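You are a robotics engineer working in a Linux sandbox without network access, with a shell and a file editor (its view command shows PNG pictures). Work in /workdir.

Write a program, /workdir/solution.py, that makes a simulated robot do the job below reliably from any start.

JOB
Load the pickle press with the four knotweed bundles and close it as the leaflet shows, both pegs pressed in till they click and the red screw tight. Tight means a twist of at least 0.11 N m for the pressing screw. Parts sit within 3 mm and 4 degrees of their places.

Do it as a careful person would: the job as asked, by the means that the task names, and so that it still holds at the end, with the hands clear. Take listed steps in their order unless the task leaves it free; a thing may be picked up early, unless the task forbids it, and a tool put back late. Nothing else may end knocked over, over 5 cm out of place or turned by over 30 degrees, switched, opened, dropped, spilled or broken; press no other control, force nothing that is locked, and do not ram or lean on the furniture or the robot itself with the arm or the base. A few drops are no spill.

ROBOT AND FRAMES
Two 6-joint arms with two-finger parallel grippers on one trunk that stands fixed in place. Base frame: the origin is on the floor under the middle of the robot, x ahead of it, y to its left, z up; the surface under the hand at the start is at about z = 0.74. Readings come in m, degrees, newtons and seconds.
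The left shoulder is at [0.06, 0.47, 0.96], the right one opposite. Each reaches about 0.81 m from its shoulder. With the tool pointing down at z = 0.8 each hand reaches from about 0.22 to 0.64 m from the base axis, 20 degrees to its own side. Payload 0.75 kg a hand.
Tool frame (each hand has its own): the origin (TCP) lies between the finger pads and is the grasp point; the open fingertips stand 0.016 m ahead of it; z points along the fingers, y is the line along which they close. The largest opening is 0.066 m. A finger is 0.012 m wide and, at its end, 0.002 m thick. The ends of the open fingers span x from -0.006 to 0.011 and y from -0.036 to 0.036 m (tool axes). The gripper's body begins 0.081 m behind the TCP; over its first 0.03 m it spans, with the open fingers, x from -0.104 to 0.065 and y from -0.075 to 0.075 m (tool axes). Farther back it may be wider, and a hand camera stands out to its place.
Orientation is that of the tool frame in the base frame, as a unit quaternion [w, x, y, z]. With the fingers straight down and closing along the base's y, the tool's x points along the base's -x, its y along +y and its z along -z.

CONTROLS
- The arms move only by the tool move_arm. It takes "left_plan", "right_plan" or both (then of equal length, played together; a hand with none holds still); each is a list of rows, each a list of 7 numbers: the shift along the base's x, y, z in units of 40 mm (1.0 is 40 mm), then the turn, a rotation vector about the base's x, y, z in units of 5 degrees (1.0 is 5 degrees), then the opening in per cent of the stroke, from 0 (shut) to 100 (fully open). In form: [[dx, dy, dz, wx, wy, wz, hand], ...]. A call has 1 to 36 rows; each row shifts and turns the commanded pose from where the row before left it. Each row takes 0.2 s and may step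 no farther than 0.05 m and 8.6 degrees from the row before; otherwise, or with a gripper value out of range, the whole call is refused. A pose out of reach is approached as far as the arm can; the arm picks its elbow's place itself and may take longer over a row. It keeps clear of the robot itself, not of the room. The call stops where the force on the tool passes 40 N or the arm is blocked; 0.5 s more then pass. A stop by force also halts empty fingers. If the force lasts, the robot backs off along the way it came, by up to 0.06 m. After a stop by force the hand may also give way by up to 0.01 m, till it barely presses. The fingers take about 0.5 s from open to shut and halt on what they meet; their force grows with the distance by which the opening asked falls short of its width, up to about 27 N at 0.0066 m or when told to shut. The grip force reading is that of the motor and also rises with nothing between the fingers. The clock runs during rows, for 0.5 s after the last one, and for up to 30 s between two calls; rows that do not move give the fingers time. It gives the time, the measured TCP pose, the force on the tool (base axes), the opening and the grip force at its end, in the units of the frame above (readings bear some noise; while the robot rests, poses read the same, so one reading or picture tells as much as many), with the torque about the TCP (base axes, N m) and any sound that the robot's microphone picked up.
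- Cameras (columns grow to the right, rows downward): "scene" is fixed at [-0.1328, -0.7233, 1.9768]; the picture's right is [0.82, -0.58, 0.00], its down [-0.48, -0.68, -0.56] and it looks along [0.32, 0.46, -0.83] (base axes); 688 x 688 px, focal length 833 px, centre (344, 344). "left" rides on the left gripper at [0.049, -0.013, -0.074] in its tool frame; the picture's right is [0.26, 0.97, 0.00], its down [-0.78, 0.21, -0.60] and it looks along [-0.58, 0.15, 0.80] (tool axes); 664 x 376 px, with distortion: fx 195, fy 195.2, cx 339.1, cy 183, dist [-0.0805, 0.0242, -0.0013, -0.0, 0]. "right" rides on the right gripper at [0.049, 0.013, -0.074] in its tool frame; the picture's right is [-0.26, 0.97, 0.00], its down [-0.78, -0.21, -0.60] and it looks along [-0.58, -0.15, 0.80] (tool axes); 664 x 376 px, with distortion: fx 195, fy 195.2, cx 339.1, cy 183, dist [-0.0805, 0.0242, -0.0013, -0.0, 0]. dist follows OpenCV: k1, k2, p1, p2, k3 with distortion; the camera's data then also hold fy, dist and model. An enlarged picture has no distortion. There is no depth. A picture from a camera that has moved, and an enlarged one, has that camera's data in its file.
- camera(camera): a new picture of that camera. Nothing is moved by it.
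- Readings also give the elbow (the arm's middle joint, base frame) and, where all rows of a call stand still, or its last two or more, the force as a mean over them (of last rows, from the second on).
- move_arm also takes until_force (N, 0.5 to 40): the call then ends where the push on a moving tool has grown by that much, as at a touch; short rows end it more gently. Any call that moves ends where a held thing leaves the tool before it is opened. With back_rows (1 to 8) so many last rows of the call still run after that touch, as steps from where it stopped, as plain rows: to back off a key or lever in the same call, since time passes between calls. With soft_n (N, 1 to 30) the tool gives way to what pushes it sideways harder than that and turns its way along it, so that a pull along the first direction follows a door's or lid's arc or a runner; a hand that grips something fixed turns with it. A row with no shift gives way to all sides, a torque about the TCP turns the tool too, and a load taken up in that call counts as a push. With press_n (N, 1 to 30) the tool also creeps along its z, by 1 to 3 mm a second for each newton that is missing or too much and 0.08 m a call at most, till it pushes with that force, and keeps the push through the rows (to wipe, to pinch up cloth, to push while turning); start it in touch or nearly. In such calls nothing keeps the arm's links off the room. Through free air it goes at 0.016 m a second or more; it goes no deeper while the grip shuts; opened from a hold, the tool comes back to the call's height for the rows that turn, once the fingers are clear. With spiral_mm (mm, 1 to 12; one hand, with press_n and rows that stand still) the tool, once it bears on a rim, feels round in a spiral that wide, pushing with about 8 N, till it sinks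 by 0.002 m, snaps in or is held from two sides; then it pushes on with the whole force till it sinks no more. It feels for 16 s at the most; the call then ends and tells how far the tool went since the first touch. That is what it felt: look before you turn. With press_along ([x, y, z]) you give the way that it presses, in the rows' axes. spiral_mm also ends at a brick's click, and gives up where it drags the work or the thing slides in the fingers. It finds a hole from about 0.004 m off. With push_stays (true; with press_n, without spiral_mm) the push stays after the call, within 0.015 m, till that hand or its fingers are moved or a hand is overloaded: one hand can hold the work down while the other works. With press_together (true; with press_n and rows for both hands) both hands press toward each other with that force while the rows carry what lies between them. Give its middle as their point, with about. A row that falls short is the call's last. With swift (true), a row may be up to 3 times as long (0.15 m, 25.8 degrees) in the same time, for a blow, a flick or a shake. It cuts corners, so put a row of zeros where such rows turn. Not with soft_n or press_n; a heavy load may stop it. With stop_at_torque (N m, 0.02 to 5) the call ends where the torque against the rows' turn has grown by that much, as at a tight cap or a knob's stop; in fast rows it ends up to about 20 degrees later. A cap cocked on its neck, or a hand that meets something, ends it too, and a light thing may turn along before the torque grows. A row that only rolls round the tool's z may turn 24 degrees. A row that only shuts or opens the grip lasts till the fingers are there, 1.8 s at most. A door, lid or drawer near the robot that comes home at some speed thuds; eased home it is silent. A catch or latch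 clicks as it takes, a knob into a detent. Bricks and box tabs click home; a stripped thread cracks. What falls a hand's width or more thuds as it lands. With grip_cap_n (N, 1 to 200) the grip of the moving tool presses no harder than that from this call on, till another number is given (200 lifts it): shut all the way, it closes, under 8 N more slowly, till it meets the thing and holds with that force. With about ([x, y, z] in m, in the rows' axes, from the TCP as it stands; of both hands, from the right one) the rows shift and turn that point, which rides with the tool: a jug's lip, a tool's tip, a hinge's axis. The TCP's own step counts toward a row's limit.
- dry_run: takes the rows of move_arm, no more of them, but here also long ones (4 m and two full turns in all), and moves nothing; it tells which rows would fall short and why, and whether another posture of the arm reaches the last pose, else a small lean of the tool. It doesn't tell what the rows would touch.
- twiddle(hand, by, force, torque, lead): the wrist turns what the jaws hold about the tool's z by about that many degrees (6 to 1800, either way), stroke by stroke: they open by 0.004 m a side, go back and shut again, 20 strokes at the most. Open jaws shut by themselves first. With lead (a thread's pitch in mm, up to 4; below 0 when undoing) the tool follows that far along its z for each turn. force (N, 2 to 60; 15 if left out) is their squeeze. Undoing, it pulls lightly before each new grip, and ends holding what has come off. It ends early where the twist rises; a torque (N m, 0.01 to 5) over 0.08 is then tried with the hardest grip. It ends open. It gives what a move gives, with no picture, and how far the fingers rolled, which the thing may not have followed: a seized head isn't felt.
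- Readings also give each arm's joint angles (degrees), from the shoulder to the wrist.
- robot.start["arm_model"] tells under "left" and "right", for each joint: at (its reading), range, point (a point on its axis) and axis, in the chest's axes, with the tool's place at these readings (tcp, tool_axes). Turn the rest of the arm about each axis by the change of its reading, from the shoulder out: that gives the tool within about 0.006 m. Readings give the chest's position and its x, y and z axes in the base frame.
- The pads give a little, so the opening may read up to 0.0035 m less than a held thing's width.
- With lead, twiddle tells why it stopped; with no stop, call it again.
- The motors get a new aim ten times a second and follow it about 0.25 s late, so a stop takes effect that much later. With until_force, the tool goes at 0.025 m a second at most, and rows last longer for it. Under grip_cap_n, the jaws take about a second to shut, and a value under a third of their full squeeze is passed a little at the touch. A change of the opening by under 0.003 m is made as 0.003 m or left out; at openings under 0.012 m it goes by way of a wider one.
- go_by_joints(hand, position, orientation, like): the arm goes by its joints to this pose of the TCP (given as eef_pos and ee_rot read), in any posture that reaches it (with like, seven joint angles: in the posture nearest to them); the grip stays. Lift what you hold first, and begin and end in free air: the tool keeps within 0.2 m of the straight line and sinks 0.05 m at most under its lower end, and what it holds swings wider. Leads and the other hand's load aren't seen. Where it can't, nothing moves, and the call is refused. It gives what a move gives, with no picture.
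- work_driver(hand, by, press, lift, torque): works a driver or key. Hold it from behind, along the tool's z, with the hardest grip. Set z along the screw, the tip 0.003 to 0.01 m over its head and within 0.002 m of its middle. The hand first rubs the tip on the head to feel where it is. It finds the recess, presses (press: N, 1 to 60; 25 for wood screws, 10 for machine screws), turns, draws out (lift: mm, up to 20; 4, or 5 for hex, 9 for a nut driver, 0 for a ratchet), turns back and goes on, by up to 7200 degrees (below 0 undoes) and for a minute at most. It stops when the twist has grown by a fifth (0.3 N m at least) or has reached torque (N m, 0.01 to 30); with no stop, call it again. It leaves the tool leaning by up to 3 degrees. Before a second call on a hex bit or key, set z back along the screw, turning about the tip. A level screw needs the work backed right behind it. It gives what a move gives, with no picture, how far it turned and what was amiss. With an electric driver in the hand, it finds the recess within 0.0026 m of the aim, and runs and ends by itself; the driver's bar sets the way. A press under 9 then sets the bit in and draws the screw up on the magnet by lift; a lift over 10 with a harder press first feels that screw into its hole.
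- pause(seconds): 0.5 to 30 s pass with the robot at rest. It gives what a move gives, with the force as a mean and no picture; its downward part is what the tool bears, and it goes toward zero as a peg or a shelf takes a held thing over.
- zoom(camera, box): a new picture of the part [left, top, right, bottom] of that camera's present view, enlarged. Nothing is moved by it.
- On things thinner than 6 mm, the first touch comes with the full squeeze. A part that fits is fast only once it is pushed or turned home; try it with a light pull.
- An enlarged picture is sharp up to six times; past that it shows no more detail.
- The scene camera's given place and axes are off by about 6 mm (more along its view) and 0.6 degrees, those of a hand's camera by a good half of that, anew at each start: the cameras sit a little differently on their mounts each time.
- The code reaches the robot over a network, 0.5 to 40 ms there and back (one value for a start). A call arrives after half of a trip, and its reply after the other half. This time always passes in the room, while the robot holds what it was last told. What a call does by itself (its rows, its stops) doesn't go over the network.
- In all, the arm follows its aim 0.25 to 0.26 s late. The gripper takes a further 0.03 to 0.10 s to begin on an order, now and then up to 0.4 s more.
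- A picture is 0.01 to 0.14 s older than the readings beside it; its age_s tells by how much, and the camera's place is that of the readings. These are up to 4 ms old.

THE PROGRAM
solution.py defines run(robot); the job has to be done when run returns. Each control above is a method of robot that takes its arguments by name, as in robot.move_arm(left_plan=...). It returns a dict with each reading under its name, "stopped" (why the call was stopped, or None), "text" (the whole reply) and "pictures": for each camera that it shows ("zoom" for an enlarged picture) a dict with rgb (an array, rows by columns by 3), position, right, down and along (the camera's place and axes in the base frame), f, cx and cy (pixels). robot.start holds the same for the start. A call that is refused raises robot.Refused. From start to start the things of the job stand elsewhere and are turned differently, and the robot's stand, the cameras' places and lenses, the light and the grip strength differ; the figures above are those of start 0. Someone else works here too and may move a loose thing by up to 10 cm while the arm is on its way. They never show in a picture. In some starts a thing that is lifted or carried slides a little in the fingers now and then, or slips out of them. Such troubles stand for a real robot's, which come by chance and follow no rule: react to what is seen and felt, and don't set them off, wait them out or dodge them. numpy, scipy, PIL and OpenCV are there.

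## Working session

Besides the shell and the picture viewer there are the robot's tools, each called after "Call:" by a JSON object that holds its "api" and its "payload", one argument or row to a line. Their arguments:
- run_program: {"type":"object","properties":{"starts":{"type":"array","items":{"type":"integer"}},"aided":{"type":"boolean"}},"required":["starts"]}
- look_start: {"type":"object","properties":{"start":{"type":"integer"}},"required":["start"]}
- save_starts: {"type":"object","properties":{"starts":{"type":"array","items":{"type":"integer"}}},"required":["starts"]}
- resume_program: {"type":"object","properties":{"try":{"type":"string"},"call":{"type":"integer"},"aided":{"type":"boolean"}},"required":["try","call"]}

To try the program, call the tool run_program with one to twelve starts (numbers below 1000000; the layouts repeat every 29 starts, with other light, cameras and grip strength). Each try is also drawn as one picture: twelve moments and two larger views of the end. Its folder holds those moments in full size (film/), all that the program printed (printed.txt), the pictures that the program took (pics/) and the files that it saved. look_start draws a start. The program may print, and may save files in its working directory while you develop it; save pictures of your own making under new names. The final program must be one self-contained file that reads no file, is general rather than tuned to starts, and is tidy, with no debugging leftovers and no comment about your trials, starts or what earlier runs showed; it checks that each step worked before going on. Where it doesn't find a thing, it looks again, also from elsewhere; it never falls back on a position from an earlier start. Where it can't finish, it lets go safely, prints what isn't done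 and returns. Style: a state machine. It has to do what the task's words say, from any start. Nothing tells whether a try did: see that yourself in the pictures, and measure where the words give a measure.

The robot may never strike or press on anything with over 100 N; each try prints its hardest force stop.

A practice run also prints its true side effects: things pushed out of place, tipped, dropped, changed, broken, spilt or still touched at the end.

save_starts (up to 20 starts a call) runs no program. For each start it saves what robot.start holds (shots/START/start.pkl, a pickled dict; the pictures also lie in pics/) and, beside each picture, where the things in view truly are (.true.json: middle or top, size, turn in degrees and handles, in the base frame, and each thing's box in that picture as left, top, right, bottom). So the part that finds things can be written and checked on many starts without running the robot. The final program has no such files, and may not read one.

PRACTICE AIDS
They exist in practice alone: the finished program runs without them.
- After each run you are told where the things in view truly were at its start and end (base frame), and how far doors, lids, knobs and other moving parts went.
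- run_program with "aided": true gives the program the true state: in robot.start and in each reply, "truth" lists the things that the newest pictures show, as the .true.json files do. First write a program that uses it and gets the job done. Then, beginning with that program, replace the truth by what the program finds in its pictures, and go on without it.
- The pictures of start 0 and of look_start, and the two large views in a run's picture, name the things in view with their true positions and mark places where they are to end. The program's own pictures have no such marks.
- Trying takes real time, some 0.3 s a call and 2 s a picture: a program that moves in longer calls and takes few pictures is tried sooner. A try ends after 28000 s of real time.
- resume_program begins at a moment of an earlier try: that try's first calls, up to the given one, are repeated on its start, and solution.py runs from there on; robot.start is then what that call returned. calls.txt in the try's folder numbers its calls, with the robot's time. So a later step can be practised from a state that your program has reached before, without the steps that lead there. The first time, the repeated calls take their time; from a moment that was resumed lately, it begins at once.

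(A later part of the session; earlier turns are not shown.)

```bash
cd /workdir; wc -l src/*.py; cat src/a_geometry.py src/d_arm.py
```

```text
   119 src/a_geometry.py
   188 src/b_shapes.py
   262 src/c_vision.py
   188 src/d_arm.py
   229 src/e_map.py
   239 src/f_eyes.py
   268 src/g_planner.py
   332 src/h_skills.py
   510 src/i_job.py
  2335 total
from contextlib import suppress
from copy import copy
from enum import Enum
from functools import cached_property, lru_cache

import cv2
import numpy as np
from scipy.spatial.transform import Rotation

MM = 0.001
X, Y, UP = np.eye(3)


# ---------------------------------------------------------------- poses

def norm(v):
    return np.linalg.norm(v, axis=-1)


def unit(v):
    v = np.asarray(v, float)
    return v / np.maximum(norm(v), 1e-12)[..., None]


def turn(vector):
    """Rotation matrix of a rotation vector in radians."""
    return cv2.Rodrigues(np.asarray(vector, float).reshape(3, 1))[0]


def turn_vector(rot):
    return Rotation.from_matrix(rot).as_rotvec()


def pose(rot=None, at=(0.0, 0.0, 0.0)):
    out = np.eye(4)
    if rot is not None:
        out[:3, :3] = rot
    out[:3, 3] = at
    return out


def shift(x=0.0, y=0.0, z=0.0):
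    """The pose that only shifts, by so many millimetres."""
    return pose(at=np.array([x, y, z]) * MM)


def spin(axis, degrees):
    """The pose that only turns."""
    return pose(turn(unit(axis) * np.radians(degrees)))


def moved(t, by):
    out = np.array(t)
    out[..., :3, 3] += by
    return out


def turned(t, axis, degrees):
    """A pose turned about its own origin, round an axis of the outer frame."""
    return pose(spin(axis, degrees)[:3, :3] @ t[:3, :3], t[:3, 3])


def nudged(t, twist):
    """A pose shifted by twist[:3] and turned about its own origin by twist[3:]."""
    return pose(turn(twist[3:]) @ t[:3, :3], t[:3, 3] + twist[:3])


def twist_to(a, b):
    """The twist that nudges pose a to pose b."""
    return np.r_[b[:3, 3] - a[:3, 3], turn_vector(b[:3, :3] @ a[:3, :3].T)]


def inverse(t):
    return pose(t[:3, :3].T, -t[:3, :3].T @ t[:3, 3])


def apply(t, points):
    return np.asarray(points, float) @ np.swapaxes(t[..., :3, :3], -1, -2) + (
        t[:3, 3] if t.ndim == 2 else t[..., None, :3, 3])


def yaw_of(t):
    return np.degrees(np.arctan2(t[1, 0], t[0, 0]))


def angle_between(a, b):
    return np.degrees(np.arccos(np.clip((unit(a) * unit(b)).sum(-1), -1.0, 1.0)))


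def align(a, b):
    """The smallest rotation that takes direction a to direction b."""
    return spin(np.cross(a, b) + 1e-12, angle_between(a, b))[:3, :3]


def gap(a, b):
    """Distance (m) and angle (degrees) between two poses."""
    twist = twist_to(a, b)
    return norm(twist[:3]), np.degrees(norm(twist[3:]))


def blend(a, b, share):
    return nudged(a, share * twist_to(a, b))


def spread(along, about, axes=None):
    """Covariance of a twist, from deviations in mm along and in degrees about three axes."""
    sigma = np.r_[np.broadcast_to(along, 3) * MM, np.radians(np.broadcast_to(about, 3))]
    frame = np.kron(np.eye(2), np.eye(3) if axes is None else axes[:3, :3])
    return frame @ np.diag(sigma ** 2) @ frame.T


def box_distance(at, boxes, points):
    """Distance from each point to the nearest of some boxes (low and high corners in the frame at)."""
    local = (np.asarray(points, np.float32) - np.float32(at[:3, 3])) @ np.float32(at[:3, :3])
    nearest = np.inf
    for low, high in np.float32(boxes):
        beyond = np.maximum(low - local, local - high)
        nearest = np.minimum(nearest, norm(np.maximum(beyond, 0)) + np.minimum(beyond.max(-1), 0))
    return nearest


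# ---------------------------------------------------------------- arms

class Setback(Exception):
    """A step did not go as planned."""


class Slide(Setback):
    """A held thing has moved in the fingers, so that its way has to be planned anew."""


class Arm:
    """One arm. Postures are (waist, upper arm's rise, elbow bend, forearm roll, wrist pitch, wrist roll) in degrees.

    All poses here are in terms of the arm's readings. Its joints stick, so each is aimed past its
    goal by the band of its friction, on the side towards which it moves.
    """

    UPPER_ARM, FOREARM, HAND = 0.3059, 0.300, 0.1997
    OPEN = 0.066
    LOWEST = np.array([-170, 14, 22, -165, 14, -170])
    HIGHEST = np.array([170, 170, 158, 165, 120, 170])
    BANDS = np.array([0.15, 0.65, 0.35, 0.15, 0.2, 0.2])
    LEAST_TRAVEL = np.array([0.35, 0.5, 0.5, 0.5, 0.5, 0.5])

    def __init__(self, robot, side):
        self.robot, self.side = robot, side
        self.shoulder = np.add(robot.start["chest position"], robot.start["arm_model"][side]["point"][1])
        self.trim, self.heard = np.zeros(6), ""
        self.note(robot.start)
        self.opening, self.trouble = self.width, None
        self._restart()

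    def postures(self, poses):
        """Postures for tool poses; not a number where a pose is out of reach."""
        across, along = poses[..., :3, 0], poses[..., :3, 2]
        wrist = poses[..., :3, 3] - self.HAND * along - self.shoulder
        reach, upper, fore = norm(wrist), self.UPPER_ARM, self.FOREARM
        with np.errstate(invalid="ignore"):
            rise = np.arcsin(wrist[..., 2] / reach)
            up = rise + np.arccos((reach ** 2 + upper ** 2 - fore ** 2) / (2 * reach * upper))
            down = rise - np.arccos((reach ** 2 + fore ** 2 - upper ** 2) / (2 * reach * fore))
        waist = np.arctan2(wrist[..., 1], wrist[..., 0])
        ahead, left, above = self._forearm_axes(waist, down)
        roll = np.arctan2((along * left).sum(-1), -(along * above).sum(-1))
        pitch = np.arccos(np.clip((along * ahead).sum(-1), -1, 1))
        hinge = np.cos(roll)[..., None] * left + np.sin(roll)[..., None] * above
        twist = np.arctan2((across * hinge).sum(-1), -(across * np.cross(along, hinge)).sum(-1))
        return np.degrees(np.stack([waist, up, up - down, roll, pitch, twist], -1))

    @staticmethod
    def _forearm_axes(waist, rise):
        ahead = np.stack([np.cos(rise) * np.cos(waist), np.cos(rise) * np.sin(waist), np.sin(rise)], -1)
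        left = np.stack([-np.sin(waist), np.cos(waist), 0 * waist], -1)
        return ahead, left, np.cross(ahead, left)

    def joints(self, postures):
        """Places of the elbow and the wrist."""
        waist, up, bend = np.moveaxis(np.radians(postures)[..., :3], -1, 0)
        elbow = self.shoulder + self.UPPER_ARM * self._forearm_axes(waist, up)[0]
        return elbow, elbow + self.FOREARM * self._forearm_axes(waist, up - bend)[0]

    def poses(self, postures):
        waist, up, bend, roll, pitch, twist = np.moveaxis(np.radians(postures), -1, 0)
        ahead, left, above = self._forearm_axes(waist, up - bend)
        roll, pitch, twist = roll[..., None], pitch[..., None], twist[..., None]
        hinge = np.cos(roll) * left + np.sin(roll) * above
        along = np.cos(pitch) * ahead + np.sin(pitch) * np.cross(hinge, ahead)
        across = np.sin(twist) * hinge - np.cos(twist) * np.cross(along, hinge)
        out = np.zeros(np.shape(waist) + (4, 4))
        out[..., :3, :] = np.stack([across, np.cross(along, across), along,
                                    self.joints(postures)[1] + self.HAND * along], -1)
        out[..., 3, 3] = 1
        return out

    def slack(self, postures):
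        """Degrees left to the nearest joint limit; negative where a posture is not to be had."""
        return np.nan_to_num(np.minimum(postures - self.LOWEST, self.HIGHEST - postures).min(-1), nan=-99)

    def note(self, reply):
        w, x, y, z = reply[self.side + "_ee_rot"]
        self.tool = pose(Rotation.from_quat([x, y, z, w]).as_matrix(), reply[self.side + "_eef_pos"])
        self.posture = self.postures(self.tool)
        self.width = reply[self.side + "_width"]
        self.force = np.array(reply[self.side + "_ft_force"])
        self.moment = np.array(reply[self.side + "_moment"])
        self.heard += str(reply.get("heard") or "")
        self.reply = reply

    def _restart(self):
        self.commanded, self.aim, self.goal = self.tool, self.posture, self.posture
        self.sides = np.zeros(6)

    def resync(self):
        """Make the present pose the one asked for, after the robot has changed that by itself."""
        self._restart()
        turned_by = np.roll(Rotation.from_matrix(self.tool[:3, :3]).as_quat(), 1)
        with suppress(self.robot.Refused):
            self.note(self.robot.go_by_joints(hand=self.side, position=self.tool[:3, 3].tolist(),
                                              orientation=turned_by.tolist(),
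                                              like=self.reply[self.side + "_joint angles"]))

    def _row(self, target):
        """The row from the commanded pose to target, in the steps to which the robot rounds."""
        step = twist_to(self.commanded, target)
        metres, degrees = np.round(step[:3], 4), np.round(np.degrees(step[3:]), 1)
        self.commanded = nudged(self.commanded, np.r_[metres, np.radians(degrees)])
        return [*(metres / 0.04).tolist(), *(degrees / 5).tolist(),
                float(np.clip(100 * self.opening / self.OPEN, 0, 100))]

    def _play(self, rows, **guards):
        for first in range(0, len(rows), 36):
            self.note(self.robot.move_arm(**{self.side + "_plan": rows[first:first + 36]}, **guards))
            self.trouble = self.reply["stopped"] or ("out of reach" if "out of reach" in self.reply["text"] else None)
            if self.trouble or "press_n" in guards:
                self.resync()
            if self.trouble:
                return False
        return True

    def follow(self, path, pace=0.03, **guards):
        """Go through postures, at most pace metres a row. Tells whether it got through unstopped."""
        aims = [self.aim]
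        for posture in path:
            self.sides = np.where(abs(posture - self.goal) > 0.03, np.sign(posture - self.goal), self.sides)
            self.goal = np.array(posture)
            aim = self.goal + self.trim + self.sides * self.BANDS
            between = self.poses(np.linspace(aims[-1], aim, 9))
            distance, angle = 8 * np.max([gap(a, b) for a, b in zip(between, between[1:])], axis=0)
            count = int(max(distance / pace, angle / 6, abs(aim - aims[-1]).max() / 8)) + 1
            aims += list(np.linspace(aims[-1], aim, count + 1)[1:])
        self.aim = aims[-1]
        return self._play([self._row(target) for target in self.poses(np.array(aims[1:]))], **guards)

    def straight(self, start, target, step=0.015):
        """Postures along a straight line, slowing down towards its end."""
        distance, angle = gap(start, target)
        count = int(max(distance / step, angle / 4)) + 1
        shares = np.r_[np.arange(1, count), count - np.array([0.5, 0.2, 0.05, 0, 0])] / count
        path = self.postures(np.array([blend(start, target, share) for share in shares]))
        if self.slack(path).min() < -5:
            raise Setback(f"the {self.side} arm cannot follow the way")
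        return list(path)

    def line(self, target, **guards):
        return self.follow(self.straight(self.poses(self.goal), target), **guards)

    def stroke(self, start, target, **guards):
        """Go to start and from there straight to target, with every joint freed from where it stuck."""
        way = self.postures(start) - self.postures(target)
        wind_up = np.where(way < -0.05, -1, 1) * np.maximum(self.LEAST_TRAVEL - abs(way), 0)
        lead_in = self.straight(self.poses(self.goal), start)[:-5] + [self.postures(start) + wind_up] * 2
        return self.follow(lead_in + self.straight(start, target), **guards)

    def settle(self, start, target, within=0.7 * MM, tries=5):
        """Repeat a stroke through free air, trimming its aim till the readings agree with the target."""
        for attempt in range(tries):
            if not self.stroke(start, target):
                return False
            if norm(self.lag() * [1, 1, 0.5]) < within and gap(self.tool, target)[1] < 1:
                break
            self.trim = np.clip(self.trim + (self.goal - self.posture) * (0.6 if attempt else 1.0), -3, 3)
        return True

    def feel(self, way, force, radius):
        """Press along a way, feeling round in a spiral (radius in mm) for a place to sink in."""
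        self._play([self._row(self.commanded)] * 2, press_n=force, spiral_mm=radius, press_along=way.tolist())

    def twist(self, axis, degrees, advance, torque):
        """Turn about and advance (m) along an axis, given as a pose, in one go. Tells whether the torque was met."""
        start = inverse(axis) @ self.commanded
        shares = np.linspace(0, 1, int(np.ceil(degrees / 5)) + 1)[1:]
        self._play([self._row(axis @ moved(spin(UP, share * degrees), share * advance * UP) @ start)
                    for share in shares], stop_at_torque=torque)
        self.resync()
        if self.trouble and "torque" not in self.trouble:
            raise Setback(f"the {self.side} arm was held back: {self.trouble}")
        return bool(self.trouble)

    def lag(self):
        """How far the tool is held back from the pose last asked for."""
        return self.poses(self.goal)[:3, 3] - self.tool[:3, 3]

    def grip(self, opening):
        self.opening = min(opening, self.OPEN)
        self._play([self._row(self.commanded)] * 2)
        return self.width
```

```bash
cd /workdir; cat src/e_map.py src/f_eyes.py
```

```text
# ---------------------------------------------------------------- cameras and the map of the table

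class Thing:
    """Something on the table. Its pose is relative to its carrier (a hand or another thing) if it has one."""

    def __init__(self, name, shape):
        self.name, self.shape = name, shape
        self.carrier, self.local = None, None
        self.last_seen, self.misses = None, []

    @property
    def pose(self):
        return self.local if self.carrier is None else self.carrier.pose @ self.local

    @property
    def known(self):
        return self.local is not None and (self.carrier is None or self.carrier.known)

    @property
    def root(self):
        """The hand or loose thing with which it moves."""
        return self if self.carrier is None else getattr(self.carrier, "root", self.carrier)


class Camera:
    """A camera whose readings are off by `local`: a turn about, and a shift of, the frame that it rides on."""

    known, carrier = True, None

    def __init__(self, robot, name, read):
        self.robot, self.name, self.read = robot, name, read
        self.lens = robot.start["pictures"][name]
        self.size = np.array(self.lens["rgb"].shape[1::-1])
        self.rated_mount = self.mount = inverse(read) @ camera_pose(self.lens)
        self.local = np.eye(4)

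    def true(self, read):
        return pose(self.local[:3, :3] @ read[:3, :3], read[:3, 3] + self.local[:3, 3])

    def as_read(self, poses):
        out = moved(poses, -self.local[:3, 3])
        out[..., :3, :3] = self.local[:3, :3].T @ out[..., :3, :3]
        return out

    @property
    def pose(self):
        return self.true(self.read)

    def drift(self):
        """Covariance by which its error may have changed since this was last asked."""
        return np.zeros((6, 6))

    def box_around(self, points):
        """The part of the plain picture that shows these points, or None."""
        seen = apply(inverse(self.pose @ self.mount), points)
        rays = seen[:, :2] / np.maximum(seen[:, 2:], 0.01)
        square = np.minimum((rays ** 2).sum(1, keepdims=True), 3.0)
        first, second = self.lens.get("dist", (0, 0))[:2]
        pixels = rays * (1 + first * square + second * square ** 2) * self.lens["f"] + (self.lens["cx"], self.lens["cy"])
        low, high = np.clip(pixels.min(0) - 3, 0, self.size), np.clip(pixels.max(0) + 3, 0, self.size)
        if (high - low).min() < 6:
            return None
        half = np.maximum(high - low, self.size / 6) / 2
        middle = np.clip((low + high) / 2, half, self.size - half)
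        return np.r_[middle - half, middle + half]

    def view(self, box=None):
        box = np.r_[0, 0, self.size] if box is None else box
        picture = self.robot.zoom(camera=self.name, box=[int(round(side)) for side in box])["pictures"]["zoom"]
        self.read = camera_pose(picture) @ inverse(self.rated_mount)
        return View.of(picture, self.pose @ self.mount)

    def wide_view(self):
        """The whole view at twice the plain picture's sharpness, pieced together from its quarters."""
        half = self.size // 2
        quarters = [self.view(np.r_[half * (i, j), half * (i + 1, j + 1)]) for j in (0, 1) for i in (0, 1)]
        whole = self.view()
        focal, centre, size = 2 * whole.focal, 2 * whole.centre + 0.5, 2 * whole.size
        rgb = cv2.resize(whole.rgb, size, interpolation=cv2.INTER_CUBIC)
        for part in quarters:
            scale = focal / part.focal
            placing = np.column_stack([scale * np.eye(2), centre - scale * part.centre])
            cv2.warpAffine(part.rgb, placing, size, rgb, cv2.INTER_LINEAR, cv2.BORDER_TRANSPARENT)
        return View(rgb, focal, centre, whole.camera)

    def mask(self, view, held=False):
        """Hide from a view what the robot itself covers."""


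class Hand(Camera):
    """An arm's gripper with its camera. Its pose is that of the tool."""

    def __init__(self, robot, side):
        self.arm = Arm(robot, side)
        super().__init__(robot, side, self.arm.tool)
        self.load, self.grasp = None, None
        self.last_posture = self.arm.posture

    @property
    def read(self):
        return self.arm.tool

    @read.setter
    def read(self, tool):
        self.arm.tool, self.arm.posture = tool, self.arm.postures(tool)

    def drift(self):
        change = np.nan_to_num(norm((self.arm.posture - self.last_posture) * [1, 1, 1, 1, 1, 0.4]))
        self.last_posture = self.arm.posture
        return spread(min(0.07 * change, 6.0), min(0.016 * change, 1.4))

    def load_points(self):
        """Points on what it holds, in the tool frame."""
        return apply(self.load.local, self.load.shape.skin) if self.load else np.zeros((0, 3))

    def obstacles(self, tool):
        """The shapes and poses of the hand and its arm when the tool is at a pose."""
        elbow, wrist = self.arm.joints(self.arm.postures(self.as_read(tool)))
        ends = (wrist, self.arm.shoulder) if np.isfinite(elbow).all() else ()
        return [(hand_shape(self.arm.width), tool)] + [(LIMB, pose(align(X, elbow - end), end)) for end in ends]

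    def burden(self, tool):
        return [(self.load.shape, tool @ self.load.local)] if self.load else []

    def mask(self, view, held=False):
        view.hide(fingers(self.arm.width, margin=0.7) + finger_roots(self.arm.width), self.pose)
        if self.load and not held:
            shape = self.load.shape
            view.hide([grown(piece, min(0.025 * shape.radius, 2 * MM)) for piece in shape.solids], self.load.pose)

    def calibrate(self):
        """Find where the camera really sits on the hand from the outline of the fingers."""
        tool, doubt, worst = np.eye(4), spread(3.5, 0.35), 1.0
        for opening in (Arm.OPEN, 0.03):
            width = self.arm.grip(opening)
            tips = Shape(-WHITE, fingers(width, (0, 30)))
            view = self.view(self.box_around(apply(self.pose, block(20, 500 * width + 20, (-14, 24)))))
            view.camera = self.rated_mount
            heights = [shift(z=z) for z in range(-9, 10)]
            guess = Sweep(view, tips, 0.7 * MM, 0.1).peaks(heights, (X, Y), 10 * MM, points=90)[0][1]
            guess = guess if opening == Arm.OPEN else tool
            view.hide(fingers(width, (29, 64), 1.5), guess)
            fit = Fit(view, tips, tool, doubt, guess)
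            tool, doubt, worst = fit.pose, fit.covariance, min(worst, fit.match)
        self.mount = inverse(tool) @ self.rated_mount
        return worst > 0.65


class Map:
    """Keeps the things' poses and the cameras' errors in step with one another (a Kalman filter).

    Each has six numbers in the state: the twist by which its local pose may be off, in its carrier's axes.
    """

    def __init__(self, cameras, things):
        self.slots = {item: slice(6 * i, 6 * i + 6) for i, item in enumerate([*cameras, *things])}
        self.covariance = np.zeros((6 * len(self.slots),) * 2)
        for camera in cameras:
            self.loosen(camera, spread(6, 3.5) if isinstance(camera, Hand) else spread(9, 0.7))

    @staticmethod
    def _axes(carrier):
        return np.eye(6) if carrier is None else np.kron(np.eye(2), carrier.pose[:3, :3])

    def loosen(self, item, covariance):
        axes = self._axes(item.carrier)
        self.covariance[self.slots[item], self.slots[item]] += axes.T @ covariance @ axes

    def _riding(self, item, point):
        """How the state moves a frame at point that is fixed to item."""
        rows = np.zeros((6, len(self.covariance)))
        while item is not None:
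            lever = np.eye(6)
            lever[:3, 3:] = np.cross(np.eye(3), point - item.pose[:3, 3]).T
            rows[:, self.slots[item]] = lever @ self._axes(item.carrier)
            item = item.carrier
        return rows

    def enter(self, thing, at, covariance, beside=None, carrier=None):
        """Put a thing on the map, loose or with a carrier; beside names what its pose was reckoned from."""
        slot = self.slots[thing]
        rows = self._axes(carrier).T @ (self._riding(beside, at[:3, 3]) - self._riding(carrier, at[:3, 3]))
        shared = rows @ self.covariance
        own = shared @ rows.T
        self.covariance[slot], self.covariance[:, slot] = shared, shared.T
        self.covariance[slot, slot] = own
        thing.carrier, thing.local = carrier, at if carrier is None else inverse(carrier.pose) @ at
        self.loosen(thing, covariance)

    @staticmethod
    def forget(thing):
        thing.last_seen, thing.carrier, thing.local = thing.pose, None, None

    def height_doubt(self, camera):
        """What a camera's error adds to the covariance of a guess that a thing lies flat at some height."""
        self.loosen(camera, camera.drift())
        own = self.covariance[self.slots[camera], self.slots[camera]]
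        return np.diag(np.diag(own) * [0, 0, 2, 1, 1, 0])

    def doubt(self, camera, thing):
        """Covariance of a thing's pose as seen from a camera, and the rows that give it."""
        for item in (camera, thing.root):
            if isinstance(item, Hand):
                self.loosen(item, item.drift())
        point = thing.pose[:3, 3]
        rows = self._riding(thing, point) - self._riding(camera, point)
        ray = point - (camera.pose @ camera.mount)[:3, 3]
        flaws = spread(0.15 + 1.0 * norm(ray), 0.3)
        flaws[:3, :3] += np.outer(ray, ray) * (0.003 + 0.4 * MM / thing.shape.radius) ** 2
        return rows @ self.covariance @ rows.T + flaws, rows

    def absorb(self, fit, prior, rows):
        gain = self.covariance @ rows.T @ np.linalg.inv(prior)
        self._correct(gain @ fit.twist, gain @ (prior - fit.covariance) @ gain.T)

    def touch(self, thing, height):
        """Take in that a thing was felt to be at a height."""
        shared = self.covariance @ self._riding(thing, thing.pose[:3, 3])[2]
        gain = shared / (self._riding(thing, thing.pose[:3, 3])[2] @ shared + MM ** 2)
        self._correct(gain * (height - thing.pose[2, 3]), np.outer(gain, shared))

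    def _correct(self, change, learnt):
        self.covariance -= learnt
        self.covariance = (self.covariance + self.covariance.T) / 2
        for item, slot in self.slots.items():
            if item.local is not None:
                item.local = nudged(item.local, change[slot])


# ---------------------------------------------------------------- finding things

WORK_AREA = np.array([[0.16, -0.68], [0.86, 0.72]])
LEAST_MARKED = {TUB: 0.6, GRID: 0.7, PLATE: 0.45, LID: 0.6, BUNDLE: 0.45}


class Eyes:
    """Takes pictures of things and keeps the map up to date."""

    def __init__(self, cameras, things):
        self.cameras, self.things = cameras, things
        self.map = Map(cameras, things)

    def support(self, points):
        """Height of the table or board under each point."""
        heights = np.full(len(points), TABLE)
        for board in self.things:
            if board.shape in BOARDS and board.known:
                over = (abs(apply(inverse(board.pose), points)[:, :2]) < board.shape.boxes[0, 1, :2]).all(1)
                heights[over] = BOARD_TOP
        return heights

    def resting(self, shape, at, level=True):
        """The pose of a thing that lies about there, and the covariance of that guess."""
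        heights = np.array([TABLE])
        if shape not in (*BOARDS, LEAFLET):
            heights = self.support(apply(at, grown(shape.points, 3 * MM)))
        at = moved(at, UP * (heights.mean() + shape.rest[2, 3] - at[2, 3]))
        lean = 6 if shape.radius < 0.06 else 2.5
        if level and np.ptp(heights) == 0:
            return at, spread((60, 60, 0.6), (0.4, 0.4, 30)) + spread(0, (0, 0, 7 * (shape is SCREW)), at)
        return at, spread((60, 60, 5), (lean, lean, 30))

    def _clear(self, camera, view, thing):
        """Mark in a view what may stand in front of a thing."""
        camera.mask(view, held=thing.carrier is camera)
        view.blockers = [(other.pose, other.shape.opaque) for other in self.things
                         if other.known and other is not thing and other.shape not in BOARDS
                         and other.carrier is not camera]
        view.blockers += [(at, shape.boxes) for shape, at in self._robot_parts(camera)]
        return view

    def _robot_parts(self, camera):
        """The shapes and poses of the parts of the robot that may come between a camera and the table."""
        return [(ROBOT_BODY, np.eye(4))] + [part for hand in self.cameras if isinstance(hand, Hand) and hand is not camera
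                                            for part in hand.obstacles(hand.pose)]

    def picture(self, camera, thing, poses, margin):
        """A close view that shows a thing at any of some poses and a margin (m) round it, or None."""
        points = apply(np.array(poses), thing.shape.bounds).reshape(-1, 1, 3)
        box = camera.box_around((points + margin * np.array([X, -X, Y, -Y])).reshape(-1, 3))
        if box is None:
            return None
        view = camera.view(box)
        distance = norm(poses[0][:3, 3] - view.camera[:3, 3])
        return self._clear(camera, view.coarser(distance / thing.shape.grain), thing)

    @staticmethod
    def seek(view, shape, poses, span, axes=(X, Y)):
        """The pose that suits a view best, among some poses shifted by up to span along two axes."""
        distance = norm(poses[0][:3, 3] - view.camera[:3, 3])
        step = max(span / 12, 2 * distance / view.focal)
        return Sweep(view, shape.guises[0], step, distance).peaks(poses, axes, span)[0][1]

    def scatter(self, view, shape, expected, prior):
        """A few poses that suit a view, out of many that are spread over a prior."""
        ray = unit(expected[:3, 3] - view.camera[:3, 3])
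        twists = np.random.default_rng(0).multivariate_normal(np.zeros(6), 2 * prior, (3, 16))
        twists[..., :3] = (twists[..., :3] @ ray)[..., None] * ray
        span = np.clip(3 * np.sqrt(np.linalg.eigvalsh(prior[:3, :3])[-1]), 6 * MM, 0.04)
        return [self.seek(view, shape, [nudged(expected, twist) for twist in group], span, align(UP, ray).T[:2])
                for group in twists]

    def measure(self, camera, thing, expected, prior, span, swing):
        """Fit a thing in a close picture, seeking it within span (m) and swing (degrees) on the level."""
        shape = thing.shape
        count = int(np.radians(swing) * shape.radius / max(span / 6, 2 * MM))
        poses = [turned(expected, UP, angle) for angle in np.linspace(-swing, swing, 2 * count + 3)[1:-1]]
        view = self.picture(camera, thing, poses, max(span + 2 * MM, 8 * MM + 0.15 * shape.radius))
        return view and Fit.best(view, shape, expected, prior, (None, self.seek(view, shape, poses, span)))

    @staticmethod
    def convincing(fit, shape):
        return fit is not None and fit.merit() >= shape.fair - 0.23 and fit.shown >= 0.06 and fit.surprise < 6

    def _astray(self, view, thing, prior):
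        """How far a thing may have slid or tipped unnoticed, and where a view suggests that it is then."""
        shape, at = thing.shape, thing.pose
        if isinstance(thing.carrier, Hand):
            tool, swivel = thing.carrier.pose, shape in (PLATE, LID)
            pinch, slide = tool @ shift(2.6, 0, 10), 4 + 0.1 * norm(thing.local[:3, 3]) / MM
            poses = [pinch @ spin(Y, pitch) @ inverse(pinch) @ at @ spin(UP, yaw)
                     for pitch in range(-18, 19, 6) for yaw in (range(-20, 21, 5) if swivel else [0])]
            return (spread((slide, 0.6, slide), (1.5, 8, 1.5), tool) + spread(0, (0, 0, 8 * swivel), at),
                    [self.seek(view, shape, group, 9 * MM, tool[:3, ::2].T[:2]) for group in (poses, [at])])
        if thing.carrier and shape is SCREW:
            return spread(3, (3, 3, 40)), [self.seek(view, shape, [turned(at, UP, yaw) for yaw in range(-90, 90, 6)], 8 * MM)]
        doubt = spread((4, 4, 5), (4, 4, 4))
        return doubt, self.scatter(view, shape, at, prior + doubt)

    def observe(self, camera, thing):
        """Look for a thing where the map has it, and correct the map. Tells whether it is there."""
        shape = thing.shape
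        for _ in range(2):
            prior, rows = self.map.doubt(camera, thing)
            span = np.clip(3 * np.sqrt(np.linalg.eigvalsh(prior[:2, :2])[-1]), 3 * MM, 0.05)
            swing = np.clip(3 * np.degrees(np.sqrt(prior[5, 5])), 1, 25)
            fit = self.measure(camera, thing, thing.pose, prior, span, swing)
            if fit is None:
                return False
            if fit.match < shape.fair and thing.carrier is not camera:
                guesses = self.scatter(fit.view, shape, thing.pose, prior)
                fit = max(fit, Fit.best(fit.view, shape, thing.pose, prior, guesses), key=Fit.merit)
            if fit.match < shape.fair or fit.surprise > 3.5:
                doubt, guesses = self._astray(fit.view, thing, prior)
                other = Fit.best(fit.view, shape, thing.pose, prior + doubt, [fit.pose, *guesses])
                gain = other.merit() - fit.merit() + 0.1 * (fit.surprise > 3.5)
                seated = isinstance(thing.carrier, Thing) and shape in (GRID, PLATE)
                if gain > 0.4 * (1 - shape.fair) + 0.03 + 0.07 * seated and other.match > shape.fair - 0.1:
                    self.map.loosen(thing, doubt)
                    fit, prior = other, prior + doubt
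            if not self.convincing(fit, shape):
                return False
            self.map.absorb(fit, prior, rows)
            if span < 0.4 * shape.radius:
                break
        return True

    def pinpoint(self, hand, thing, point):
        """Bring a hand's camera into step with the part of a thing round a point. Tells whether that is there."""
        box = hand.box_around(point + block(24, 24, 12))
        if box is None:
            return False
        view = hand.view(box)
        ray = point - view.camera[:3, 3]
        view = self._clear(hand, view.coarser(norm(ray) / (0.17 * MM)), thing)
        self.map.loosen(hand, spread((1.2, 1.2, 0.2), 0, pose(align(UP, ray))))
        prior, rows = self.map.doubt(hand, thing)
        fit = Fit(view, thing.shape, thing.pose, prior)
        if fit.match > 0.6:
            self.map.absorb(fit, prior, rows)
        return fit.match > 0.6

    def shares(self, hand, tools, thing, at, blockers=()):
        """How much of a thing's outline at a pose a hand would see from each of some tool poses."""
        focal = hand.lens["f"] / 2.1
        view = View(np.zeros((*hand.size[::-1] // 2, 3), np.uint8), focal, hand.size / 4, hand.pose @ hand.mount)
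        self._clear(hand, view, thing)
        view.blockers += [(place, shape.opaque) for shape, place in blockers]
        shares = []
        for tool in tools:
            view.camera = tool @ hand.mount
            shown, whole = (len(view.outline(thing.shape, at, 3, whole)[0]) for whole in (False, True))
            shares.append(min(shown / max(whole, 1), 0.92))
        return np.array(shares)

    def candidates(self, view, shape, area):
        """Likely poses (score, pose) of a shape lying within an area, the best first."""
        eye = view.camera[:3, 3]
        cell = np.clip(0.3 * (eye[2] - TABLE), 0.06, 0.36)
        step = max(2 * MM, shape.radius / (36 if shape is TUB else 22))
        yaws = np.arange(0, shape.period, min(np.degrees(2 * step / shape.radius), 12))
        counts = np.ceil((area[1] - area[0]) / cell).astype(int)
        half = (area[1] - area[0]) / counts / 2
        sweeps, found, clutter = {}, [], 0.8 * (shape is PEG)
        for index in np.ndindex(*counts):
            middle = np.r_[area[0] + (2 * np.array(index) + 1) * half, TABLE + 4 * MM]
            seen = apply(inverse(view.camera), middle)
            if seen[2] < 0.04 or not view.inside(view.pixels(seen), -cell * view.focal / seen[2] / 2):
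                continue
            band = round(2 * np.log2(seen[2]))
            if band not in sweeps:
                sweeps[band] = Sweep(view, shape, step, 2 ** (band / 2))
            poses = [moved(spin(UP, yaw) @ shape.rest, middle) for yaw in yaws]
            found += sweeps[band].peaks(poses, (X, Y), half.max(), 6, 24 if shape.radius < 0.06 else 48, clutter)
        return sorted((peak for peak in found if peak[0] > 0.28 - 0.13 * clutter), key=lambda peak: -peak[0])

    def _taken(self, shape, at):
        """Whether a pose lies where something else is known to be."""
        boards = shape in BOARDS
        return any(box_distance(other.pose, other.shape.boxes, at[:3, 3]) < (60 if boards else 2) * MM
                   for other in self.things if other.known and (other.shape in BOARDS) == boards)

    def examine(self, camera, thing, at):
        """Take a close look at a candidate. Tells how much better than fair it suits, the fit, and if it lies level."""
        shape = thing.shape
        expected, prior = self.resting(shape, at)
        fit = self.measure(camera, thing, expected, prior + self.map.height_doubt(camera),
                           8 * MM + 0.13 * shape.radius, 20 if shape.radius < 0.06 else 4)
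        if fit is None:
            return -np.inf, None, True
        options = [(fit, True)]
        for level, flip in [(False, 0)] + [(True, 180)] * (shape is PRESS_BOARD):
            guess = turned(fit.pose, UP, flip)
            expected, prior = self.resting(shape, guess, level)
            options.append((Fit.best(fit.view, shape, expected, prior + self.map.height_doubt(camera), [guess]), level))
        return max(((fit.match - shape.fair - 0.5 * max(0.8 - fit.shown, 0) - 0.07 * (not level) - (fit.surprise > 6)
                     - 0.6 * max(LEAST_MARKED.get(shape, 0) - fit.marked, 0), fit, level) for fit, level in options),
                   key=lambda verdict: verdict[0])

    def adopt(self, camera, thing, fit, level):
        """Put a thing on the map where a fit has it."""
        shape, found = thing.shape, fit.pose
        if shape.period == 180 and thing.last_seen is not None and found[:3, 0] @ thing.last_seen[:3, 0] < 0:
            found = found @ spin(UP, 180)
        flat = moved(spin(UP, yaw_of(found)) @ shape.rest, found[:3, 3])
        self.map.enter(thing, *self.resting(shape, flat, level))
        prior, rows = self.map.doubt(camera, thing)
        self.map.absorb(Fit.best(fit.view, shape, thing.pose, prior, [found]), prior, rows)

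    def search(self, camera, things, area, leniency=0.1):
        """Look over an area for things whose places are not known. Tells whether all were found."""
        view = camera.wide_view()
        camera.mask(view)
        for shape, at in self._robot_parts(camera):
            view.hide(shape.solids, at)
        for shape in dict.fromkeys(thing.shape for thing in things):
            missing = [thing for thing in things if thing.shape is shape and not thing.known]
            for other in self.things:
                if missing and other.known and other.shape not in BOARDS:
                    view.hide(other.shape.solids if other.shape in (LEAFLET, BUNDLE) else other.shape.blocks, other.pose)
            tried, doubtful = [], []
            for _, at in self.candidates(view, shape, area) if missing else []:
                if self._taken(shape, at) or any(norm(at[:3, 3] - spot) < 0.015 for spot in tried):
                    continue
                tried.append(at[:3, 3])
                quality, fit, level = self.examine(camera, missing[0], at)
                if quality > 0.04 and not self._taken(shape, fit.pose):
                    self.adopt(camera, missing.pop(0), fit, level)
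                elif quality > -leniency:
                    doubtful.append((quality, fit, level))
                if not missing or len(tried) >= (9 if shape.radius < 0.06 else 6):
                    break
            for _, fit, level in sorted(doubtful, key=lambda verdict: -verdict[0]):
                if missing and not self._taken(shape, fit.pose):
                    self.adopt(camera, missing.pop(0), fit, level)
        return all(thing.known for thing in things)
```

```bash
cd /workdir; cat src/g_planner.py
```

```text
# ---------------------------------------------------------------- grasps and ways

DOWN = spin(Y, 180)


class Grasp:
    """A way to hold a shape: the tool's pose in the shape's frame, the width held and the opening to come with.

    The fingers pinch at spot (mm), back mm from their tips. They start out pointing down on the resting shape
    and closing along y; yaw turns them, roll tips them sideways and lean swings them about their closing line.
    cost tells how ill the grasp suits fitting the thing into the press.
    """

    def __init__(self, spot, back, width, opening, yaw=0, lean=0, roll=0, cost=0.0, rest=np.eye(4)):
        self.tool = (pose(rest[:3, :3].T) @ shift(*spot) @ spin(UP, yaw) @ DOWN @ spin(X, roll) @ spin(Y, lean)
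                     @ shift(-2.6, 0, back - 16))
        self.width, self.opening, self.cost = width * MM, opening * MM, cost
        self.yaw, self.lean, self.roll = yaw, lean, roll

    def narrowed(self):
        """This grasp for tight places: less wide open and less deep."""
        other = copy(self)
        other.tool, other.opening = backed(self.tool, 1.5), min(self.opening, self.width + 4.5 * MM)
        return other


def flat_grasps(spot, back, width, opening, yaws):
    return [Grasp(spot, back, width, opening, yaw, lean) for yaw in yaws for lean in range(-45, 46, 9)]


def knob_grasps(height, width):
    """On a round knob. With the fingers closing lengthwise the camera sees both ends of the tub."""
    return [Grasp((0, 0, height), 6, width, width + 18, yaw, lean, cost=1.5 * np.cos(np.radians(yaw)) ** 2)
            for yaw in range(0, 360, 30) for lean in range(-45, 46, 9)]


def bundle_grasps():
    """Across the middle, tipped sideways onto the flats; or upright, in the middle or off it."""
    grasps = []
    for yaw in (90, -90):
        for lean in range(-48, 49, 8):
            grasps += [Grasp((0, 0, 0), 5.5, 28.4, 35, yaw, lean, roll) for roll in (-23, 23)]
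            grasps += [Grasp((0, y, 0), 5.5, 30, 42, yaw, lean) for y in (-31, 0, 31)]
    return grasps


def lying_grasps(spot, back, width, opening, yaw, leans=range(-48, 49, 8), rolls=(0,), fitting=False):
    """On a lying peg or screw, both ways round. One for fitting leans over the head and has the camera on the stem."""
    return [Grasp(spot, back, width, opening, yaw + flip, lean * way, roll, rest=PEG.rest,
                  cost=((lean - 38) / 20) ** 2 if fitting and way == 1 and lean >= 16 else np.inf)
            for flip, way in ((0, 1), (180, -1)) for lean in leans for roll in rolls]


GRASPS = {
    TUB: [grasp for y in (-52, 52) for grasp in flat_grasps((0, y, 58), 12, 4, 26, (0, 180))],
    GRID: flat_grasps((0, 0, 19), 8, 12, 32, (90, -90)),
    PLATE: knob_grasps(14.5, 28),
    LID: knob_grasps(19.5, 38),
    BUNDLE: bundle_grasps(),
    PEG: (lying_grasps((0, -1.5, 0), 4, 20, 33, -90, rolls=(-18, 0, 18), fitting=True)
          + lying_grasps((0, 7.9, 0), 4, 30.8, 43, 0)
          + lying_grasps((0, 16, 0), 3.5, 8.9, 19, -90, range(-48, 1, 8))),
    SCREW: (lying_grasps((0, -0.6, 0), 5, 56, 66, -90, fitting=True)
            + lying_grasps((0, 15.3, 0), 5, 48.6, 62, 0)
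            + lying_grasps((0, 24, 0), 5, 14.4, 27, -90, range(-48, 17, 8))
            + lying_grasps((21.5, -0.6, 0), 5, 15.8, 29, 0, range(0, 49, 8))
            + lying_grasps((-21.5, -0.6, 0), 5, 15.8, 29, 180, range(0, 49, 8))),
}
RELEASE = 4 * MM
HAND_POINTS = np.vstack([lattice(piece, 22 * MM) for piece in HAND_BODY])
BODY_MARGIN = 5 * MM


@lru_cache(maxsize=64)
def finger_points(opening):
    pieces = [piece.reshape(2, 2, 2, 3).swapaxes(0, 2) for piece in fingers(opening, (0, 24))]
    coarse = [piece.reshape(2, 2, 2, 3) for piece in fingers(opening, (24, 56))] + finger_roots(opening)
    return np.vstack([lattice(piece, 6 * MM) for piece in pieces] + [lattice(piece, 12 * MM) for piece in coarse])


def stalk_distance(at, points):
    """Distance from points to a bundle."""
    local = apply(inverse(at), points.reshape(-1, 3)).reshape(points.shape)
    across = np.max([abs(local[..., 0] * np.cos(a) + local[..., 2] * np.sin(a))
                     for a in np.radians((30, 90, 150))], axis=0)
    return np.maximum(np.maximum(across - 13.7 * MM, norm(local[..., ::2]) - 15 * MM), abs(local[..., 1]) - 45 * MM)


class Room:
    """What the hands have to keep clear of: the table and some shapes at their poses."""

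    def __init__(self, obstacles):
        self.obstacles = obstacles

    def distance(self, points):
        """The least distance of each set of points (the last but one axis) from anything."""
        nearest = points[..., 2] - TABLE
        for shape, at in self.obstacles:
            close = norm(points - at[:3, 3]) < shape.radius + 0.04
            if close.any():
                found = (stalk_distance(at, points[close]) if shape is BUNDLE
                         else box_distance(at, shape.boxes, points[close]))
                nearest[close] = np.minimum(nearest[close], found)
        return nearest.min(-1)

    def leeway(self, points):
        """The least distance of each set of points from anything but the boards' decks, as seen from above."""
        corner, cell = np.array([-0.2, -1.0]), 2 * MM
        plan = np.ones((1000, 700), np.uint8)
        for shape, at in self.obstacles:
            for piece in shape.blocks[shape in BOARDS:]:
                cv2.fillConvexPoly(plan, cv2.convexHull(np.int32((apply(at, piece)[:, :2] - corner) / cell)), 0)
        x, y = np.moveaxis(np.int32((points[..., :2] - corner) / cell), -1, 0)
        return cell * cv2.distanceTransform(plan, cv2.DIST_L2, 5)[y, x].min(-1)

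    def clearance(self, tools, opening, load=np.zeros((0, 3))):
        """The least gap at each of some tool poses; load holds the points of a held thing in the tool frame."""
        points = np.vstack([finger_points(opening), load])
        return np.minimum(self.distance(apply(tools, points)), self.distance(apply(tools, HAND_POINTS)) - BODY_MARGIN)


def backed(tools, mm):
    return tools @ shift(z=-mm)


def raised(tools, mm):
    return moved(tools, UP * mm * MM)


def strain(hand, tools, lift=30):
    """How awkward some tool poses and the ways to them are for an arm; infinite where it cannot do them."""
    postures = hand.arm.postures(hand.as_read(np.stack([tools, backed(tools, 45), raised(tools, lift)])))
    slack = hand.arm.slack(postures).min(0)
    swing = np.nan_to_num(np.ptp(postures, axis=0).max(-1), nan=99)
    bend = np.nan_to_num(postures[..., 2].min(0))
    cost = (3 * np.exp(-np.maximum(slack, 0) / 8) + 8 * np.exp(-bend / 18)
            + (angle_between(tools[..., :3, 2], -UP) / 45) ** 2)
    return np.where((slack > 0) & (swing < 45), cost, np.inf)


def crowding(gaps):
    return np.where(gaps > -1.5 * MM, 2 * np.exp(-np.maximum(gaps, -2 * MM) / (2.5 * MM)), np.inf)


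def pick_cost(room, tool, grasp):
    return crowding(room.clearance(np.array([backed(tool, mm) for mm in (0, 10, 25)]), grasp.opening).min())


def place_cost(room, tool, grasp):
    held = room.clearance(np.array([raised(tool, mm) for mm in (0, 15, 35)]), grasp.width)
    freed = room.clearance(np.array([backed(tool, mm) for mm in (0, 12, 30)]), grasp.width + RELEASE)
    return crowding(min(held.min(), freed.min() + 1.5 * MM))


class Plan:
    """One hand takes a thing with a grasp and puts it at one of some goals, given by its index."""

    def __init__(self, hand, grasp, choice, cost):
        self.hand, self.grasp, self.choice, self.cost = hand, grasp, choice, cost


def cheapest(bounds, extra, limit=400):
    """The index with the least sum of a cheap bound and a dear extra cost, and that sum."""
    best, least = None, np.inf
    for flat in np.argsort(bounds, axis=None)[:limit]:
        index = np.unravel_index(flat, bounds.shape)
        if not bounds[index] < least - 0.1:
            break
        cost = bounds[index] + extra(*index)
        if cost < least:
            best, least = index, cost
    return best, least


class Planner:
    """Weighs the ways to move a shape about a room. Tables of costs have a row per hand and a column per grasp."""

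    def __init__(self, room, hands, grasps):
        self.room, self.hands, self.grasps = room, hands, grasps
        self.tools = np.array([grasp.tool for grasp in grasps])
        self.misfits = np.array([grasp.cost for grasp in grasps])

    def strains(self, poses, lift=30):
        return np.array([strain(hand, poses[..., None, :, :] @ self.tools, lift) for hand in self.hands])

    def pick_cost(self, at, g):
        return pick_cost(self.room, at @ self.tools[g], self.grasps[g])

    def place_cost(self, at, g):
        return place_cost(self.room, at @ self.tools[g], self.grasps[g])

    def takes(self, thing):
        """The costs of taking a thing from where it lies; grasps like those that missed it cost more."""
        costs = self.strains(thing.pose)
        for g in np.flatnonzero(np.isfinite(costs).any(0)):
            costs[:, g] += self.pick_cost(thing.pose, g)
        for hand, grasp in thing.misses:
            apart = np.array([gap(grasp.tool, tool) for tool in self.tools]) / [15 * MM, 25]
            costs[self.hands.index(hand)] += 0.5 + 2.5 * np.exp(-norm(apart) ** 2)
        return costs

    def puts(self, goals, lift, surcharges):
        """The least costs of putting it at one of the goals, and which goal that is."""
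        bounds = self.strains(goals, lift) + self.misfits + np.reshape(surcharges, (-1, 1))
        costs = np.full((len(self.hands), len(self.grasps)), np.inf)
        choices = np.zeros(costs.shape, int)
        crowded = lru_cache(maxsize=None)(lambda goal, g: self.place_cost(goals[goal], g))
        for h, g in np.ndindex(costs.shape):
            index, costs[h, g] = cheapest(bounds[h, :, g], lambda goal: crowded(goal, g))
            choices[h, g] = index[0] if index else 0
        return costs, choices

    def direct(self, takes, puts):
        costs = takes + puts[0]
        h, g = np.unravel_index(costs.argmin(), costs.shape)
        return Plan(self.hands[h], self.grasps[g], puts[1][h, g], costs[h, g])

    def relay(self, takes, puts, stages, stranded):
        """The plan to set the shape down at a stage from which it goes on best, or else at the least stranded cost."""
        strains, legs = self.strains(stages), {}
        bounds = (strains + takes[:, None]).min((0, 2)) + np.minimum((strains + puts[0][:, None]).min((0, 2)), stranded)

        def excess(s):
            legs[s], first = cheapest(strains[:, s] + takes, lambda _, g: self.place_cost(stages[s], g), 12)
            second = cheapest(strains[:, s] + puts[0], lambda _, g: self.pick_cost(stages[s], g), 12)[1]
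            return first + min(second, stranded[s]) - bounds[s]

        index, cost = cheapest(bounds, excess, 60)
        if index is None:
            return Plan(None, None, None, np.inf)
        h, g = legs[index[0]]
        return Plan(self.hands[h], self.grasps[g], index[0], cost)


def free_way(room, hand, target):
    """Postures that lead a hand to a target pose clear of everything, as low as that allows."""
    arm, load = hand.arm, hand.load_points()
    start, goal = arm.goal, arm.postures(hand.as_read(target))
    if arm.slack(goal) < -5:
        raise Setback(f"the {arm.side} arm cannot reach there")
    ends = arm.poses(np.array([start, goal]))
    opening = max(arm.width, arm.opening)
    gaps = room.clearance(np.array([hand.true(end) for end in ends]), opening, load)
    inward = unit((arm.shoulder - ends[:, :3, 3]) * [1, 1, 0])
    detours = [(lift, pull) for lift in (0, 0.025, 0.05, 0.09, 0.15) for pull in (0, 0.06, 0.14, -0.05)]
    narrow = []
    for lift, pull in [(None, 0), *detours]:
        corners = [start, goal]
        if lift is not None:
            rise = ends[:, 2, 3].max() + lift - ends[:, 2, 3]
            corners[1:1] = arm.postures(moved(ends, rise[:, None] * UP + pull * inward))
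            if arm.slack(np.array(corners[1:3])).min() < -5:
                continue
        path = np.vstack([np.linspace(a, b, int((abs(b - a) * [3, 3, 2, 1, 1, 0.7]).max() / 7) + 2)
                          for a, b in zip(corners, corners[1:])])
        tools = arm.poses(path)
        needed = (gaps - 2 * MM + 0.25 * norm(tools[:, None, :3, 3] - ends[:, :3, 3])).min(1)
        needed = np.minimum(needed, 30 * MM if hand.load else 20 * MM)
        found = room.clearance(np.array([hand.true(tool) for tool in tools]), opening, load)
        if (found >= needed).all():
            return corners[1:]
        if (found >= np.minimum(needed, np.clip(gaps.min() - 2 * MM, 4 * MM, 10 * MM))).all():
            narrow.append((np.maximum(needed - found, 0).sum(), corners[1:]))
    if not narrow:
        raise Setback(f"the {arm.side} hand has no free way")
    return min(narrow, key=lambda way: way[0])[1]
```

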